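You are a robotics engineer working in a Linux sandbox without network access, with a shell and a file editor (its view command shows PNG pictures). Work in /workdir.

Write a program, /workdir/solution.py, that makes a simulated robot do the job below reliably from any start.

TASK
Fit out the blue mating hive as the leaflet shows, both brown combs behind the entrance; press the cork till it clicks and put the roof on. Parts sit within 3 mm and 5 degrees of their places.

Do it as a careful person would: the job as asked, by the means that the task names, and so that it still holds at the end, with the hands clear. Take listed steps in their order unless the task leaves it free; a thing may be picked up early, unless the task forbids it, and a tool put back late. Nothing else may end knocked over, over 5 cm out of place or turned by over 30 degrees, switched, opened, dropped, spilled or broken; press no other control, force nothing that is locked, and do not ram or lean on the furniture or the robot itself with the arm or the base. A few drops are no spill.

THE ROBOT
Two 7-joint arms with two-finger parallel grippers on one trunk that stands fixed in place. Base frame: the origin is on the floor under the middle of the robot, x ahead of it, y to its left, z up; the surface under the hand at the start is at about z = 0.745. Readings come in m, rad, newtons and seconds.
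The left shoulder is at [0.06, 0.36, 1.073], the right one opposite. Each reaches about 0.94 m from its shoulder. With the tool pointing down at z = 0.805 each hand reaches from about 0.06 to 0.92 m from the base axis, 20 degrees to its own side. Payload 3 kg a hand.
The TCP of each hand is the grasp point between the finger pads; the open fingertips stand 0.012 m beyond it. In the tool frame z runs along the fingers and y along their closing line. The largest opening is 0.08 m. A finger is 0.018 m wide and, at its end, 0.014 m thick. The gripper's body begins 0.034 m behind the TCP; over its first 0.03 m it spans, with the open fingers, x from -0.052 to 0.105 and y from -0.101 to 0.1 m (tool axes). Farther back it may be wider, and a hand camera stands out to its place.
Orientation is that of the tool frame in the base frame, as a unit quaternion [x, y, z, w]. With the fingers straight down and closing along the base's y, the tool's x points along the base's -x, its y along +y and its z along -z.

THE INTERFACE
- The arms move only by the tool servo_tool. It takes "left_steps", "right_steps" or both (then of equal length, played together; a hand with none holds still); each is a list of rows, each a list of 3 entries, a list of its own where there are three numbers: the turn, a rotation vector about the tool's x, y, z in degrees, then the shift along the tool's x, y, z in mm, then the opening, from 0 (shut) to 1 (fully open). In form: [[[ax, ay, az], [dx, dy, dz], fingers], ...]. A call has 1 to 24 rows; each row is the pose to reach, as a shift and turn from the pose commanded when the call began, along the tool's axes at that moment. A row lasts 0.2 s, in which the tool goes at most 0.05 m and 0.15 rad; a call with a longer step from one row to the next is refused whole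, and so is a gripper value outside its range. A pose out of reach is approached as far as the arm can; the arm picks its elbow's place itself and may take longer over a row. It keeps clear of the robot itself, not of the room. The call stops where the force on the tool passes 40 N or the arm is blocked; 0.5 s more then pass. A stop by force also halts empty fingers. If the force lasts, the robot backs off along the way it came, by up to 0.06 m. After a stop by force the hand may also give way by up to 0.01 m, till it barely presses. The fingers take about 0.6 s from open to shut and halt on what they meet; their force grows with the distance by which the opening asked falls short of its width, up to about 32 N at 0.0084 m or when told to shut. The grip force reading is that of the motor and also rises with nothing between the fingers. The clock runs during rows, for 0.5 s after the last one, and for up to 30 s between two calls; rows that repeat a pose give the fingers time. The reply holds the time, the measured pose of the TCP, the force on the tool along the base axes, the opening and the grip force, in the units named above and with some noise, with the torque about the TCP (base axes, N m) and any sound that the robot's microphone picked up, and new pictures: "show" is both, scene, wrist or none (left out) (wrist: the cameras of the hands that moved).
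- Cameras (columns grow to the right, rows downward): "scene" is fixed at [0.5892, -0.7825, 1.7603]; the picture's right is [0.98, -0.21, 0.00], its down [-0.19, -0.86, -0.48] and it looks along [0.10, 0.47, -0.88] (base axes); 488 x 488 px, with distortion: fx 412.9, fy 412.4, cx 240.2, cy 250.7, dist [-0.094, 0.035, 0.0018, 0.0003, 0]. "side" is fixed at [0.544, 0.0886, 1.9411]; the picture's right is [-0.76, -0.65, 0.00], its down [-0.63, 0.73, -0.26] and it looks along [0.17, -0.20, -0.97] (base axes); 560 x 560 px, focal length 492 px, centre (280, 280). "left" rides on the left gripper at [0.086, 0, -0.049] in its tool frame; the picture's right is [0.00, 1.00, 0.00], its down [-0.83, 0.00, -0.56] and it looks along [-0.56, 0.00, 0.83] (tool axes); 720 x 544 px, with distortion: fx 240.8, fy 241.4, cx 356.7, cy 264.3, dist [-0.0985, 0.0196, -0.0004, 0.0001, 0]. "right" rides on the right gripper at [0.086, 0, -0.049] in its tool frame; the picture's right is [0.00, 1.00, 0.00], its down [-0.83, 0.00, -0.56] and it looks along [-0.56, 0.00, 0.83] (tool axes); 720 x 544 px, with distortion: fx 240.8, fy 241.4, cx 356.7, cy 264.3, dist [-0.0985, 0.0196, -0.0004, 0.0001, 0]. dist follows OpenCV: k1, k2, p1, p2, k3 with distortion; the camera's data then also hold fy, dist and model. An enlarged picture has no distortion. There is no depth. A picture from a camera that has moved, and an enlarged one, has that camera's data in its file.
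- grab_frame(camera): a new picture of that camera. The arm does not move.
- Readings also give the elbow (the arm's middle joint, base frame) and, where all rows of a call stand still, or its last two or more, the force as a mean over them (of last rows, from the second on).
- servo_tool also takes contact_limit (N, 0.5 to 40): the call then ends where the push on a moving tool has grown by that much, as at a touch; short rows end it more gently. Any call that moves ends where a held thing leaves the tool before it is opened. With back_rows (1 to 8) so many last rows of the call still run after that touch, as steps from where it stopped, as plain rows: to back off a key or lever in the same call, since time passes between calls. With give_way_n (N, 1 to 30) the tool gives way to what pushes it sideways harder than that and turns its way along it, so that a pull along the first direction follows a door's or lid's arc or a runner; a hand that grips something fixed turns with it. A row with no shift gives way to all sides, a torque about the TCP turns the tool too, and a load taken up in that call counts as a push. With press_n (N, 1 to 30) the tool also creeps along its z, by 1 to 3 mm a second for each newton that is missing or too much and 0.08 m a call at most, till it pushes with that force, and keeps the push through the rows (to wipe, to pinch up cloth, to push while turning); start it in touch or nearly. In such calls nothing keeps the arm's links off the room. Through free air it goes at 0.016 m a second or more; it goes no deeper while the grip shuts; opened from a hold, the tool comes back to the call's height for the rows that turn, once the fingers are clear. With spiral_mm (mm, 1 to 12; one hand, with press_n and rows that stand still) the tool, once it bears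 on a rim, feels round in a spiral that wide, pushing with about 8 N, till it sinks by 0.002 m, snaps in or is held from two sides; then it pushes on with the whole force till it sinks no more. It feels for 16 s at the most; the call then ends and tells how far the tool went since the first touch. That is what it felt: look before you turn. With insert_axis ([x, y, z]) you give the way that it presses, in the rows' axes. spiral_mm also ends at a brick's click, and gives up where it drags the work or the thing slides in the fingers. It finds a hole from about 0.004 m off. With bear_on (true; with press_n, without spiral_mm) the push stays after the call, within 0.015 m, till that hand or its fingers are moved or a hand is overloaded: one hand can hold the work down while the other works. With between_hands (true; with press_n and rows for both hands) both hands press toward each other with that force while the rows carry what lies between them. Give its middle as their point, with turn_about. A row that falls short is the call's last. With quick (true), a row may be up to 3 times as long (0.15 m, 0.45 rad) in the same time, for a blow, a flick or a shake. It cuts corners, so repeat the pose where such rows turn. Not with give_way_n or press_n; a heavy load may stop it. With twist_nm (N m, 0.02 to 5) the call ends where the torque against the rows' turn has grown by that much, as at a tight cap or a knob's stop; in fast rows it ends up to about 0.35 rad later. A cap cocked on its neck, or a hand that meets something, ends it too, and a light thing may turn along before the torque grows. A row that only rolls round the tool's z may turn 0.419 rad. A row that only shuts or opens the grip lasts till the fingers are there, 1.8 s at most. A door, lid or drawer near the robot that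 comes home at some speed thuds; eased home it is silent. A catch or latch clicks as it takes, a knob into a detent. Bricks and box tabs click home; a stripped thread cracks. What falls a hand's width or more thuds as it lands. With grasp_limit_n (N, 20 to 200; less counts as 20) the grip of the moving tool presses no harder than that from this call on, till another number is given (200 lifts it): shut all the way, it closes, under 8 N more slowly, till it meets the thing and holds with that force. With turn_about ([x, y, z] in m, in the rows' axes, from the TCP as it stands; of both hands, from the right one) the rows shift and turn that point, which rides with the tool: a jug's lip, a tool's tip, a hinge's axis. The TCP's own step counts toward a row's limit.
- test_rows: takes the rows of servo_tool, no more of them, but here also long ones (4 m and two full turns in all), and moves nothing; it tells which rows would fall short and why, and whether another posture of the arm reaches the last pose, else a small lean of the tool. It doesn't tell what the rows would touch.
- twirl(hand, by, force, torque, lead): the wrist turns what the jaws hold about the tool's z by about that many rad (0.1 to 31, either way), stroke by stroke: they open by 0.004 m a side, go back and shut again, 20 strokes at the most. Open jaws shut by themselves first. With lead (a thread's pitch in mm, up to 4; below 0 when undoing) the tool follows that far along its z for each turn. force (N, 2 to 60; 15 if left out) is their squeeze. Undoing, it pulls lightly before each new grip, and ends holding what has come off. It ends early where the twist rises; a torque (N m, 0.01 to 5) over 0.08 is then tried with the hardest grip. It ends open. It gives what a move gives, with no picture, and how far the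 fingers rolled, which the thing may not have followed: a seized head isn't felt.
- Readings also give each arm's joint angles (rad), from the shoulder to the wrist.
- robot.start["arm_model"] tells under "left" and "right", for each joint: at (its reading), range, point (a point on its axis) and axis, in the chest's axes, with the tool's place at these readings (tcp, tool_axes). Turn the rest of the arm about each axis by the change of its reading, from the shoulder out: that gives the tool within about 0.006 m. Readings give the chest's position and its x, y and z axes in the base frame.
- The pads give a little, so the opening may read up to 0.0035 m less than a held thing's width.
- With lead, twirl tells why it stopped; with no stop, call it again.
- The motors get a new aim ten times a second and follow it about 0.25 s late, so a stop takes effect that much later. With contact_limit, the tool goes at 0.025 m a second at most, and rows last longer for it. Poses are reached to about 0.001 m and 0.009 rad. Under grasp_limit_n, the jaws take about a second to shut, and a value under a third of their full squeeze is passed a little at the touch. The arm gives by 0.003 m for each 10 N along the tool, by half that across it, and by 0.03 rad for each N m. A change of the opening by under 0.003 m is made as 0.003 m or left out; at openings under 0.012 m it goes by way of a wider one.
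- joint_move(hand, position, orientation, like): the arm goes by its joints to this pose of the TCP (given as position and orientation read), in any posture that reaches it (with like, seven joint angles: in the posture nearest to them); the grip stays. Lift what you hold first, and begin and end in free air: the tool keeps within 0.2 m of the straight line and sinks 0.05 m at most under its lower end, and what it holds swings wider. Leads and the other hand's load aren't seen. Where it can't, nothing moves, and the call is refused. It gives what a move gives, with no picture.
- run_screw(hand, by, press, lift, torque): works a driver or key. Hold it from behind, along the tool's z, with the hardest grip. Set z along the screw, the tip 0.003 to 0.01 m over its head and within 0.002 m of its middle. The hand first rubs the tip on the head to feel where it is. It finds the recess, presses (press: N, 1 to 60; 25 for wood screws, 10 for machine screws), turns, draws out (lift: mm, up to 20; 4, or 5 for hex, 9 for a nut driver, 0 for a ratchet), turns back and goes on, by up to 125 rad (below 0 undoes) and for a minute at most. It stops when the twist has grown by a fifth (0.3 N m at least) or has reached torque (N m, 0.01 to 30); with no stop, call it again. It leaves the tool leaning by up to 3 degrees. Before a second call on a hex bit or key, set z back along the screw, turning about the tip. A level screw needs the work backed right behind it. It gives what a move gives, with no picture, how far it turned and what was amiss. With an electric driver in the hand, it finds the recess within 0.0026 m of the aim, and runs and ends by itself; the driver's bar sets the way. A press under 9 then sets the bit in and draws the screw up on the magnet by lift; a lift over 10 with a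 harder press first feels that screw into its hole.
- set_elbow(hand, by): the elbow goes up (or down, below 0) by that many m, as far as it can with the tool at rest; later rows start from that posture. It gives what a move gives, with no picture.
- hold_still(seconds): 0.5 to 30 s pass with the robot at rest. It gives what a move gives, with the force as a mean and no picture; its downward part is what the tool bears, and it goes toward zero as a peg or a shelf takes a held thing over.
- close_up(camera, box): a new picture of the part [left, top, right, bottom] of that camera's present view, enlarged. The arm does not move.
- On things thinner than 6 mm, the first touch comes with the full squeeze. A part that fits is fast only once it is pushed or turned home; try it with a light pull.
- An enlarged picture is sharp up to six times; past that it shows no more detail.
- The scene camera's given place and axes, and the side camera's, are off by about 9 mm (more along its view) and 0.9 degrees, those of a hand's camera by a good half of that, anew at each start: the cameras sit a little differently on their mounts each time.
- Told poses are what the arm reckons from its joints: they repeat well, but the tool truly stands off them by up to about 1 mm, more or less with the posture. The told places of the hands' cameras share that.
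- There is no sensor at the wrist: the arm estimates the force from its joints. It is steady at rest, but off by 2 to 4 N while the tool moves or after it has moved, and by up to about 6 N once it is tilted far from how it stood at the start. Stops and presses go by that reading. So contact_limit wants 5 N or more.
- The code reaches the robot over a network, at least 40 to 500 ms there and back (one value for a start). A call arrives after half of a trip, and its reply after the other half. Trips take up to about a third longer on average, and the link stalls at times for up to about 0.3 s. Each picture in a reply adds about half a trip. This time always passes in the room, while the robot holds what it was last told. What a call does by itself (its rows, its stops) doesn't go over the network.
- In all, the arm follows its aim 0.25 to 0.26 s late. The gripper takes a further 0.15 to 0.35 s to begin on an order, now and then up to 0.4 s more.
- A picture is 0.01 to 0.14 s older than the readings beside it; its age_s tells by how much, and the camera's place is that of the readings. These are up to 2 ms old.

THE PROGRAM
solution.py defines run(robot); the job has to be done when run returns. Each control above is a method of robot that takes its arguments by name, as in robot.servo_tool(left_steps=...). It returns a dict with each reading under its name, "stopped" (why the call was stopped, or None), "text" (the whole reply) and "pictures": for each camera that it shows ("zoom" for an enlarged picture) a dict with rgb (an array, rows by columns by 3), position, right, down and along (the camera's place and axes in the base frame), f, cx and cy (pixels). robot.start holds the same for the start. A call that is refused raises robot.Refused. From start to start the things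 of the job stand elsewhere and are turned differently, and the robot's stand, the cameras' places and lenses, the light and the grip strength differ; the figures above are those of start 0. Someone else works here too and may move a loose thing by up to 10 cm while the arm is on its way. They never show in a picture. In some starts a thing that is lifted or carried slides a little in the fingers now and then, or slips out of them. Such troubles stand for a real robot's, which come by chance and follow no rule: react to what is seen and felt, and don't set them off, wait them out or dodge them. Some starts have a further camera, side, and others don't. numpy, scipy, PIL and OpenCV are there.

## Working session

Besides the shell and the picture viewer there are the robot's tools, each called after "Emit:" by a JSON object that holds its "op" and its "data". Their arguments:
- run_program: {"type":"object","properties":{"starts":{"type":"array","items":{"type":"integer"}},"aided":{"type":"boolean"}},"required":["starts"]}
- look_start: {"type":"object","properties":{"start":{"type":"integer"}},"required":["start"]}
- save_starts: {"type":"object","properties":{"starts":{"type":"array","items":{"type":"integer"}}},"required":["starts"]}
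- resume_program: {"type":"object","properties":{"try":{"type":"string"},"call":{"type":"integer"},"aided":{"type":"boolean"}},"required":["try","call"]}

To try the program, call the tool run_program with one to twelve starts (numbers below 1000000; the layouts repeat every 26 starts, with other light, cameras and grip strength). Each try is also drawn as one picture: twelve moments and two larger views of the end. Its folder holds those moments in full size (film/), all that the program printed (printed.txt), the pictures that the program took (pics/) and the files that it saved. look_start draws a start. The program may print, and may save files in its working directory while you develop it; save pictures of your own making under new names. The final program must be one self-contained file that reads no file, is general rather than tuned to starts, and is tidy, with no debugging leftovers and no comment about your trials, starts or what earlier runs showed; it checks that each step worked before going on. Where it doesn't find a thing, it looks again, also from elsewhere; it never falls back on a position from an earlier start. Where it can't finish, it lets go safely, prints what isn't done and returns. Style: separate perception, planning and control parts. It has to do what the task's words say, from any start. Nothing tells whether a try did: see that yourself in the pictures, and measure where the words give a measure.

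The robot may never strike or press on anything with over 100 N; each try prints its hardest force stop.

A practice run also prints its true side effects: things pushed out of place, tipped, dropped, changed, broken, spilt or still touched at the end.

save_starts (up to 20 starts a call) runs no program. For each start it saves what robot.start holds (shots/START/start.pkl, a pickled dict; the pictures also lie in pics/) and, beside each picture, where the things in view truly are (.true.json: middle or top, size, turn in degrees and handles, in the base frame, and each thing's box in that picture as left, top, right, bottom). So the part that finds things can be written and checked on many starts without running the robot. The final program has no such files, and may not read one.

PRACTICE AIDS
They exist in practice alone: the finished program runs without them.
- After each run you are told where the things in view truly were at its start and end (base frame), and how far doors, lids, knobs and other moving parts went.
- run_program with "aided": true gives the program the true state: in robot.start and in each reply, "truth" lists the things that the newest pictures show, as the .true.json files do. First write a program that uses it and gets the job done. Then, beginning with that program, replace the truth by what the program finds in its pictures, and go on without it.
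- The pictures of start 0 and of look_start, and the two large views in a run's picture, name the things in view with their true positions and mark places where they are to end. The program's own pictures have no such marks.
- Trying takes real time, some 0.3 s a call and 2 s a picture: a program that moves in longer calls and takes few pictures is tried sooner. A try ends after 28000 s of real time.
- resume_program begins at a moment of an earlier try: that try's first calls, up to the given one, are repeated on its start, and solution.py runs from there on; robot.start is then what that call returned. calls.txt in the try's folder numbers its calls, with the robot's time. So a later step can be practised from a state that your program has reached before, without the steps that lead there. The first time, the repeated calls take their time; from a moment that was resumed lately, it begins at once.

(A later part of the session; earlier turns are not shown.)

```bash
cd /workdir; ls; wc -l src/*; cat src/a_geometry.py src/b_models.py
```

```text
base.py
build.py
dev.py
ed.py
f2.py
f3.py
f4.py
f5.py
f6.py
f7.py
f_hive.py
mkres.py
pics
pr.sh
runs
s1.py
s2.py
s3.py
s4.py
s5.py
shots
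solution.py
src
start0
t1.py
t2.py
t3.py
t4.py
t5.py
t6.py
t7.py
t8.py
t9.py
t_all.py
t_log.py
t_survey.py
tools_ba.py
tools_mont.py
tools_rect.py
tools_truth.py
v
   234 src/a_geometry.py
   249 src/b_models.py
   285 src/c_fitting.py
   220 src/d_finding.py
   158 src/e_world.py
   117 src/f_kinematics.py
   141 src/g1_room.py
   176 src/g2_grasps.py
    92 src/g3_pushes.py
    98 src/h_arm.py
   178 src/i_mover.py
   141 src/j_skills.py
   111 src/k_job.py
  2200 total
import functools
import itertools
from dataclasses import dataclass, field, replace

import cv2
import numpy as np
from scipy import ndimage
from scipy.spatial import ConvexHull
from scipy.spatial.transform import Rotation

# ======================================================================================
# Geometry: rigid poses (4 x 4, metres) and solids made of convex pieces
# ======================================================================================

MM = 0.001
DEG = np.pi / 180
EX, EY, EZ = np.eye(3)


def pose(rotation=None, position=(0, 0, 0)):
    result = np.eye(4)
    if rotation is not None:
        result[:3, :3] = rotation
    result[:3, 3] = position
    return result


def shift(x=0.0, y=0.0, z=0.0):
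    return pose(None, (x, y, z))


def rot(axis, angle=1.0):
    return Rotation.from_rotvec(np.asarray(axis, float) * angle).as_matrix()


def rotvec(rotation):
    return Rotation.from_matrix(rotation[:3, :3]).as_rotvec()


def inverse(frame):
    return pose(frame[:3, :3].T, -frame[:3, :3].T @ frame[:3, 3])


def apply(frame, points):
    return np.asarray(points) @ frame[:3, :3].T + frame[:3, 3]


def apply_all(frames, points):
    return points @ frames[:, :3, :3].transpose(0, 2, 1) + frames[:, None, :3, 3]


def moved(frame, offset):
    return pose(frame[:3, :3], frame[:3, 3] + offset)


def unit(vector):
    vector = np.asarray(vector, float)
    return vector / np.maximum(np.linalg.norm(vector, axis=-1, keepdims=True), 1e-12)


def norm(vector):
    return float(np.linalg.norm(vector))


def angle_between(first, second):
    """The angle of the turn that takes one pose's axes into the other's."""
    return float(np.arccos(np.clip((np.sum(first[:3, :3] * second[:3, :3]) - 1) / 2, -1, 1)))


def distance(first, second):
    return norm(first[:3, 3] - second[:3, 3])


def tilt_of(frame):
    return float(np.arccos(np.clip(frame[2, 2], -1, 1)))


def yaw_of(frame):
    return float(np.arctan2(frame[1, 0] - frame[0, 1], frame[0, 0] + frame[1, 1]))


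def upright(x, y, z, yaw):
    return pose(rot(EZ, yaw), (x, y, z))


def align(first, second):
    """The smallest rotation that takes one direction into another."""
    first, second = unit(first), unit(second)
    axis = np.cross(first, second)
    if norm(axis) < 1e-9:
        if first @ second > 0:
            return np.eye(3)
        axis = np.cross(first, EX if abs(first[0]) < 0.9 else EY)
    return rot(unit(axis), np.arccos(np.clip(first @ second, -1, 1)))


def between(first, second, share):
    turn = rotvec(first[:3, :3].T @ second[:3, :3])
    return pose(first[:3, :3] @ rot(turn, share), first[:3, 3] + share * (second[:3, 3] - first[:3, 3]))


class Piece:
    """A convex solid: the hull of points given in millimetres."""

    def __init__(self, points, material):
        self.points = np.asarray(points, float) * MM
        self.material = material
        hull = ConvexHull(self.points)
        planes, face_of = [], []
        for equation in hull.equations:
            same = [k for k, plane in enumerate(planes) if np.abs(plane - equation).max() < 1e-6]
            face_of.append(same[0] if same else len(planes))
            if not same:
                planes.append(equation)
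        self.normals, self.offsets = np.array(planes)[:, :3], -np.array(planes)[:, 3]
        edges = [(*np.delete(corners, k), face_of[facet], face_of[other])
                 for facet, corners in enumerate(hull.simplices)
                 for k, other in enumerate(hull.neighbors[facet]) if face_of[facet] < face_of[other]]
        self.edges, self.triangles = np.array(edges), hull.simplices
        self.centre = (self.points.min(0) + self.points.max(0)) / 2
        self.radius = np.linalg.norm(self.points - self.centre, axis=1).max()


class Solid:
    """A union of convex pieces."""

    def __init__(self, pieces):
        self.pieces = list(pieces)
        self.points = np.vstack([piece.points for piece in self.pieces])
        self.low, self.high = self.points.min(0), self.points.max(0)
        self.centre = (self.low + self.high) / 2
        self.radius = np.linalg.norm(self.points - self.centre, axis=1).max()
        first = np.cumsum([0] + [len(piece.points) for piece in self.pieces])
        self.edge_ends = np.vstack([piece.edges[:, :2] + at for piece, at in zip(self.pieces, first)])
        self.edge_normals = np.vstack([piece.normals[piece.edges[:, 2:]] for piece in self.pieces])
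        self.piece_centres = np.array([piece.centre for piece in self.pieces])
        self.piece_radii = np.array([piece.radius for piece in self.pieces])

    @functools.lru_cache(maxsize=None)
    def skin(self, spacing):
        """Points all over the surface."""
        points = []
        for piece in self.pieces:
            for corners in piece.points[piece.triangles]:
                count = int(np.linalg.norm(corners - np.roll(corners, 1, 0), axis=1).max() / spacing * 1.5) + 1
                first, second = np.triu_indices(count + 1)
                points.append(np.column_stack([first, second - first, count - second]) @ corners / count)
        points = np.vstack(points)
        outermost = np.argsort(-np.linalg.norm(points - self.centre, axis=1))
        cells = np.round(points[outermost] / spacing)
        return points[outermost[np.unique(cells, axis=0, return_index=True)[1]]]

    def gaps(self, points, reach):
        """How far each point (in the solid's frame) stands off it, up to reach."""
        flat = points.reshape(-1, 3)
        result = np.full(len(flat), reach)
        near = np.flatnonzero(np.all((flat > self.low - reach) & (flat < self.high + reach), axis=1))
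        for piece in self.pieces if len(near) else ():
            result[near] = np.minimum(result[near], (flat[near] @ piece.normals.T - piece.offsets).max(1))
        return result.reshape(points.shape[:-1])


@dataclass(eq=False)
class Body:
    """A solid at a pose."""
    name: str
    solid: Solid
    pose: np.ndarray

    @property
    def middle(self):
        return apply(self.pose, self.solid.centre)

    @property
    def corners(self):
        return apply(self.pose, self.solid.points)

    def at(self, new_pose):
        return Body(self.name, self.solid, new_pose)


def cast(origin, directions, bodies):
    """First hits of unit rays: their length, the normal and material there, and the body's index."""
    count = len(directions)
    length, normal = np.full(count, np.inf), np.zeros((count, 3))
    material, owner = np.full(count, "", object), np.full(count, -1)
    for index, body in enumerate(bodies):
        turn = body.pose[:3, :3]
        start, ways = (origin - body.pose[:3, 3]) @ turn, directions @ turn
        offsets = body.solid.piece_centres - start
        passing = (offsets ** 2).sum(1) - (ways @ offsets.T) ** 2 < body.solid.piece_radii ** 2
        for k in np.flatnonzero(passing.any(0)):
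            piece, rays = body.solid.pieces[k], np.flatnonzero(passing[:, k])
            slope = ways[rays] @ piece.normals.T
            slope[np.abs(slope) < 1e-12] = 1e-12
            crossing = (piece.offsets - piece.normals @ start) / slope
            entries = np.where(slope < 0, crossing, -np.inf)
            face, entry = entries.argmax(1), entries.max(1)
            hit = (entry < np.where(slope > 0, crossing, np.inf).min(1)) & (entry > 0) & (entry < length[rays])
            rays = rays[hit]
            length[rays], normal[rays] = entry[hit], piece.normals[face[hit]] @ turn.T
            material[rays], owner[rays] = piece.material, index
    return length, normal, material, owner


def box(xs, ys, zs, material):
    return Piece(list(itertools.product(xs, ys, zs)), material)


def bevelled(xs, ys, zs, bevel, material):
    """A box with all its edges cut off."""
    spans = [sorted(span) for span in (xs, ys, zs)]
    inner = [(low + bevel, high - bevel) for low, high in spans]
    return Piece([point for axis in range(3)
                  for point in itertools.product(*[(spans if k == axis else inner)[k] for k in range(3)])], material)


def rounded(xs, ys, zs, radius, material):
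    """A box with all its edges rounded."""
    steps = np.arange(5) * np.pi / 8
    octant = np.array([EZ] + [rot(EZ, around) @ rot(EY, down) @ EZ for down in steps[1:] for around in steps])
    middle, half = np.mean([xs, ys, zs], axis=1), np.ptp([xs, ys, zs], axis=1) / 2
    return Piece(np.vstack([middle + signs * (half - radius + radius * octant)
                            for signs in itertools.product((-1, 1), repeat=3)]), material)


def prism(profile_xz, ys, material):
    return Piece([(x, y, z) for x, z in profile_xz for y in ys], material)


def turned(profile_rz, material, centre=(0, 0), sides=24):
    angles = np.arange(sides) * 2 * np.pi / sides
    return Piece([(centre[0] + r * np.cos(a), centre[1] + r * np.sin(a), z)
                  for r, z in profile_rz for a in angles], material)
# ======================================================================================
# Models: the things of the job and the gripper (millimetres, origin at the bottom's middle)
# ======================================================================================

TABLE = 0.745
BOARD = 12 * MM
ROUND = 24          # turns about its axis that stand for a round thing's


@dataclass
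class Colour:
    """A hue, and the saturations and brightnesses from which a pixel begins to count and counts fully."""
    hue: float
    spread: float
    saturation: tuple
    brightness: tuple = (8, 20)
    stands_out: bool = True     # from the wood around it


COLOURS = {
    "blue": Colour(205, 28, (0.10, 0.22)),
    "red": Colour(6, 11, (0.55, 0.72)),
    "purple": Colour(280, 28, (0.30, 0.45)),
    "green": Colour(118, 38, (0.30, 0.45)),
    "yellow": Colour(47, 9, (0.58, 0.70)),
    "orange": Colour(27, 11, (0.62, 0.96), (30, 55)),
    "white": Colour(0, 400, (0.52, 0.20), (50, 90), False),
    "brown": Colour(25, 16, (0.15, 0.35), (175, 140), False),
}

SLOTS_X = (-95, -63, -31, 1, 33)
EXCLUDER_X, FEEDER_X, ENTRANCE_X = 52, 85, -47
RACK_X, RACK_Y = (-63, -20, 23, 66, 109), 65


def hive_solid():
    pieces = [box((-119, 119), (-59.7, 59.7), (0, 8), "blue"),
              box((ENTRANCE_X - 40, ENTRANCE_X + 40), (-85, -59.7), (1.5, 7.7), "blue")]
    gaps = [(x - 9.7, x + 9.7) for x in SLOTS_X] + [(EXCLUDER_X - 2.7, EXCLUDER_X + 2.7)]
    ends = [-111.5, *itertools.chain(*gaps), 111.5]
    for side in (-1, 1):
        pieces += [box((-119, 119), (side * 48, side * 59.7), (0, 81.7), "blue"),
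                   box((-119, 119), (side * 55, side * 59.7), (0, 100), "blue"),
                   box((side * 111.5, side * 119), (-59.7, 59.7), (0, 94.5), "blue"),
                   box((side * 114.4, side * 119), (-59.7, 59.7), (0, 100), "blue"),
                   box((ENTRANCE_X + side * 21, ENTRANCE_X + side * 25.8), (-68, -59.7), (7.7, 39.2), "steel"),
                   box((ENTRANCE_X + side * 15, ENTRANCE_X + side * 21), (-68, -64.7), (7.7, 39.2), "steel")]
        pieces += [box((EXCLUDER_X + way * 2.7, EXCLUDER_X + way * 6.3), (side * 42, side * 48), (8, 85.2), "wood")
                   for way in (-1, 1)]
        for start, end in zip(ends[::2], ends[1::2]):
            tops = (start + 2 * (start > ends[0]), end - 2 * (end < ends[-1]))
            profile = [*itertools.product((start, end), (81.7, 90.4)), *((x, 94.5) for x in tops)]
            pieces.append(prism(profile, (side * 48, side * 55), "wood"))
    return Solid(pieces)


def feeder_solid():
    pieces = [box((-22, 22), (-43.6, 43.6), (0, 3), "orange")]
    for side in (-1, 1):
        pieces += [box((side * 22, side * 25), (-46.4, 46.4), (0, 83.6), "orange"),
                   box((-22, 22), (side * 43.6, side * 46.4), (0, 83.6), "orange")]
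    return Solid(pieces)


def frame_solid(colour, comb_half):
    pieces = [box((-9, 9), (-53.5, 53.5), (66, 78), colour), box((-6, 6), (-44, 44), (0, 4), colour),
              box((-comb_half, comb_half), (-39.5, 39.5), (4, 66), colour)]
    return Solid(pieces + [box((-6, 6), (side * 39.5, side * 44), (0, 66), colour) for side in (-1, 1)])


def cover_solid():
    holes = [turned([(radius, 5), (radius, 6.02)], "hole", (x, 0)) for x, radius in ((ENTRANCE_X, 6.1), (FEEDER_X, 11))]
    return Solid([box((-113, 113), (-53.5, 53.5), (0, 6), "amber"),
                  bevelled((-10, 45), (-7, 7), (5.9, 20), 2, "handle"), *holes])


def frame_board_solid():
    pieces = [box((-140, 140), (-135, 135), (0, 12), "wood"),
              box((-115.5, -49.5), (-122.5, -92.5), (12, 27), "wood"),
              box((-103.5, -61.5), (-110, -105), (26, 27.02), "hole"),
              box((-132, -34), (-64.5, -25.5), (12, 46), "wood"),
              turned([(6.1, 45), (6.1, 46.02)], "hole", (-54.5, -45)),
              box((-130, -102), (RACK_Y - 55, RACK_Y + 55), (12, 35), "wood")]
    for side in (-1, 1):
        rail = (RACK_Y + side * 48, RACK_Y + side * 58)
        pieces += [box((-84, 131), rail, (74, 86), "wood"),
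                   box((-84, 131), (RACK_Y + side * 55, RACK_Y + side * 58), (86, 90), "wood"),
                   box((-84, -74), rail, (12, 74), "wood"), box((121, 131), rail, (12, 74), "wood")]
    return Solid(pieces)


@functools.lru_cache(maxsize=None)
def finger_solid(opening_mm):
    pieces = []
    for side in (-1, 1):
        def across(*ys):
            return [side * (opening_mm / 2 + y) for y in ys]
        pieces += [prism([(x * half, z) for half, z in ((9.3, -7.5), (9.3, 9), (6.5, 11.8)) for x in (-1, 1)],
                         across(0, 15.3), "robot"),
                   Piece([(x * half, y, z) for half, ys, z in ((9.5, (1, 16), -7), (11, (12, 27), -23))
                          for x in (-1, 1) for y in across(*ys)], "robot"),
                   box((-11, 11), across(10, 27), (-36, -23), "robot")]
    return Solid(pieces)


PALM = Solid([
    Piece([(x * half, y, z) for half, z in ((21, -34), (31, -65), (31, -112)) for x in (-1, 1) for y in (-102, 102)],
          "robot"),
    box((-53, -20), (-14, 14), (-84, -46), "robot"),
    Piece([(x, y, z) for x, z in ((76, -51), (112, -51), (112, -85), (30, -105), (30, -85)) for y in (-15, 15)],
          "lens"),
    box((-25, 25), (-105, 95), (-160, -112), "robot"),
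    turned([(48, -112), (55, -260)], "robot", sides=12)])


def gripper_solid(opening):
    pieces = [piece for piece in PALM.pieces if piece.material == "robot"]
    return Solid([*finger_solid(round(opening / MM)).pieces, *pieces])


@dataclass
class Site:
    """A place where the pads can hold a thing: its middle, the closing line, the width and a cost."""
    point: tuple
    closing: np.ndarray
    width: float
    cost: float = 0.0
    play: float = 9.0       # how much wider the jaws come
    step: float = 15.0      # degrees between the sides from which they may come


@dataclass(eq=False)
class Kind:
    solid: Solid
    colour: str = None      # by which it can be found in any pose
    spins: int = 1          # equal turns about z that leave it, and its sites, as they were
    sites: list = ()
    rests: tuple = (EZ,)    # its own directions that may point up when it is set down
    flats: tuple = (EZ,)    # those that point up where it shows level faces to find it by
    on_table: bool = False  # always stands upright on the bare table
    lid: bool = False       # hides its seat from the camera
    flips: bool = False     # is the same upside down
    squeeze: float = 200    # the hardest grip that it may be given, in N

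    @property
    def least_support(self):
        """How well pictures have to bear it out; the plain outline of a lid is easily met by chance."""
        return 0.62 if self.lid else 0.38


def frame_kind(colour, comb_half):
    sites = [Site((0, 0, 72), EX, 18), Site((0, 25, 72), EX, 18, 1.5), Site((0, 54, 72), EZ, 12, 3)]
    return Kind(frame_solid(colour, comb_half), colour, 2, sites, rests=(), flats=(EX,))


BROWN_COMB, YELLOW_FRAME = frame_kind("brown", 8.5), frame_kind("yellow", 1)

KINDS = {
    "hive": Kind(hive_solid(), on_table=True, rests=(), sites=[
        site for side in (-1, 1) for site in (*(Site((x, side * 53.85, 91), EY, 11.7) for x in (-79, -15, 17)),
                                              Site((side * 115.25, 0, 89), EX, 7.5, 1),
                                              Site((0, side * 57.35, 99), EY, 4.7, 2))]),
    "frame board": Kind(frame_board_solid(), on_table=True),
    "roof board": Kind(Solid([box((-135, 135), (-145, 145), (0, 12), "wood")]), spins=2, on_table=True),
    "feeder": Kind(feeder_solid(), "orange", 2, [
        Site((23.5, 0, 77), EX, 3), Site((0, 45, 77), EY, 3, 1),
        *(Site((0, y, z), EX, 50, 1) for y in (0, 32) for z in (12, 42, 74))]),
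    "fondant": Kind(Solid([rounded((-17.7, 17.7), (-39, 39), (0, 66), 5, "white")]), "white", 2, [
        Site((0, 0, 58), EX, 36), Site((0, 29, 33), EX, 36, 1), Site((7, 0, 33), EZ, 66, 1),
        *(Site((0, y, 54), EX, 36, 1) for y in (-29, 29))], rests=(EZ, EY), flips=True, squeeze=20),
    "excluder": Kind(Solid([box((-2, 2), (-47, 47), (0, 84), "green")]), "green", 2, [
        Site((0, 0, 76), EX, 4), *(Site((0, 40, z), EX, 4, 2) for z in (42, 76))], rests=(), flats=(), flips=True),
    "brown comb 1": BROWN_COMB, "brown comb 2": BROWN_COMB,
    "yellow frame 1": YELLOW_FRAME, "yellow frame 2": YELLOW_FRAME, "yellow frame 3": YELLOW_FRAME,
    "gate": Kind(Solid([box((-20, 20), (-2, 2), (0, 52), "red"), bevelled((-8, 8), (-19, -1.9), (36, 52), 2, "red")]),
                 "red", 1, [Site((0, -12.5, 45), EX, 16), Site((0, 0, 8), EY, 4, 1),
                            *(Site((0, 0, z), EX, 40, 0.5) for z in (12, 28, 42)),
                            *(Site((x, 0, 18), EY, 4, 1) for x in (-13, 13)),
                            *(Site((x, 0, 26), EZ, 52, 1.5) for x in (-13, 13))], rests=(-EY,), flats=()),
    "inner cover": Kind(cover_solid(), sites=[Site((1, 0, 14), EY, 14), Site((18, 0, 14), EY, 14, 1)], lid=True),
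    "cell holder": Kind(Solid([turned([(2, 0), (4.3, 5), (5, 12), (5, 22)], "wax"), turned([(5, 22), (5, 30)], "cup"),
                               turned([(11.8, 30), (11.8, 33)], "purple"),
                               turned([(6.7, 33), (6.7, 46), (5.7, 47)], "purple")]), "purple", ROUND,
                        [Site((0, 0, 41), EX, 13.4, step=7.5), Site((0, 0, 41), EX, 13.4, 2, 4.6, 7.5),
                         Site((0, 0, 31.5), EX, 23.6, 3)], rests=(rot(EY, 74 * DEG) @ EZ,), flats=()),
    "cork": Kind(Solid([turned([(8.7, 0), (10.2, 5), (10.2, 11)], "cork"),
                        turned([(14.9, 11), (14.9, 24.5), (13.4, 26)], "cork")]), None, ROUND,
                 [Site((0, 0, 19), EX, 29.8), Site((0, 0, 5), EX, 20.4, 2)], flats=(EZ, -EZ)),
    "roof": Kind(Solid([box((-127.2, 127.2), (-68, 68), (0, 43), "grey"), box((-128, 128), (-69, 69), (43, 44), "tin"),
                        bevelled((-45, 45), (-8, 8), (43.9, 63), 3, "handle")]), None, 2,
                 [Site((0, 0, 53), EY, 16), Site((18, 0, 53), EY, 16, 1.5)], lid=True),
}


@dataclass(eq=False)
class Place:
    """Where a part goes: what it goes into (None for the open table) and its pose there."""
    base: str
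    seat: np.ndarray
    entry: float = 0.0      # how far above its seat the part meets the narrowest spot
    drop: float = 2 * MM    # how far it may slide into its seat by itself


def place(base, position_mm, entry_mm, drop_mm, turn=None):
    return Place(base, pose(turn, np.multiply(position_mm, MM)), entry_mm * MM, drop_mm * MM)


# The leaflet's steps.
LEAFLET = {
    "feeder": place("hive", (FEEDER_X, 0, 8), 86.5, 4),
    "fondant": place("feeder", (0, 0, 3), 81, 45),
    "excluder": place("hive", (EXCLUDER_X, 0, 8), 77.2, 18),
    "brown comb 1": place("hive", (SLOTS_X[1], 0, 16), 18, 19),
    "brown comb 2": place("hive", (SLOTS_X[2], 0, 16), 18, 19),
    "yellow frame 1": place("hive", (SLOTS_X[0], 0, 16), 18, 19),
    "yellow frame 2": place("hive", (SLOTS_X[3], 0, 16), 18, 19),
    "yellow frame 3": place("hive", (SLOTS_X[4], 0, 16), 18, 19),
    "gate": place("hive", (ENTRANCE_X, -62, 8), 31.2, 16),
    "inner cover": place("hive", (0, 0, 94.5), 5.5, 2),
    "cell holder": place("inner cover", (ENTRANCE_X, 0, -24), 30, 10),
    "cork": place("inner cover", (FEEDER_X, 0, -5), 11, 2),
    "roof": place("hive", (0, 0, 85), 15, 2),
}

# The stands on the frame board: the parts are looked for there first, and can be put there to take a new grip.
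RACK = [place("frame board", (x, RACK_Y, 20), 70, 4) for x in RACK_X]
STANDS = {
    KINDS["excluder"]: [place("frame board", (-116, RACK_Y, 12), 23, 4)],
    BROWN_COMB: RACK,
    YELLOW_FRAME: RACK,
    KINDS["gate"]: [place("frame board", (-82.5, -107.5, 12), 15, 8, rot(EZ, turn)) for turn in (0, np.pi)],
    KINDS["cell holder"]: [place("frame board", (-54.5, -45, 16), 30, 10)],
    KINDS["cork"]: [place("frame board", (-111, -45, 35), 11, 4)],
}


def body_of(name, at):
    return Body(name, KINDS[name].solid, at)


def twins_of(name, at):
    """All poses in which the thing looks and works as it does at this one."""
    count = KINDS[name].spins
    if count == ROUND:
        level = np.cross(at[:3, 2], EZ) if np.sin(tilt_of(at)) > 0.2 else np.cross(EY, at[:3, 2])
        at = pose(np.column_stack([unit(level), np.cross(at[:3, 2], unit(level)), at[:3, 2]]), at[:3, 3])
    overturned = pose(rot(EX, np.pi), EZ * KINDS[name].solid.high[2])
    return np.array([at @ pose(rot(EZ, 2 * np.pi * k / count)) @ flip
                     for flip in (np.eye(4), overturned)[:1 + KINDS[name].flips] for k in range(count)])
```

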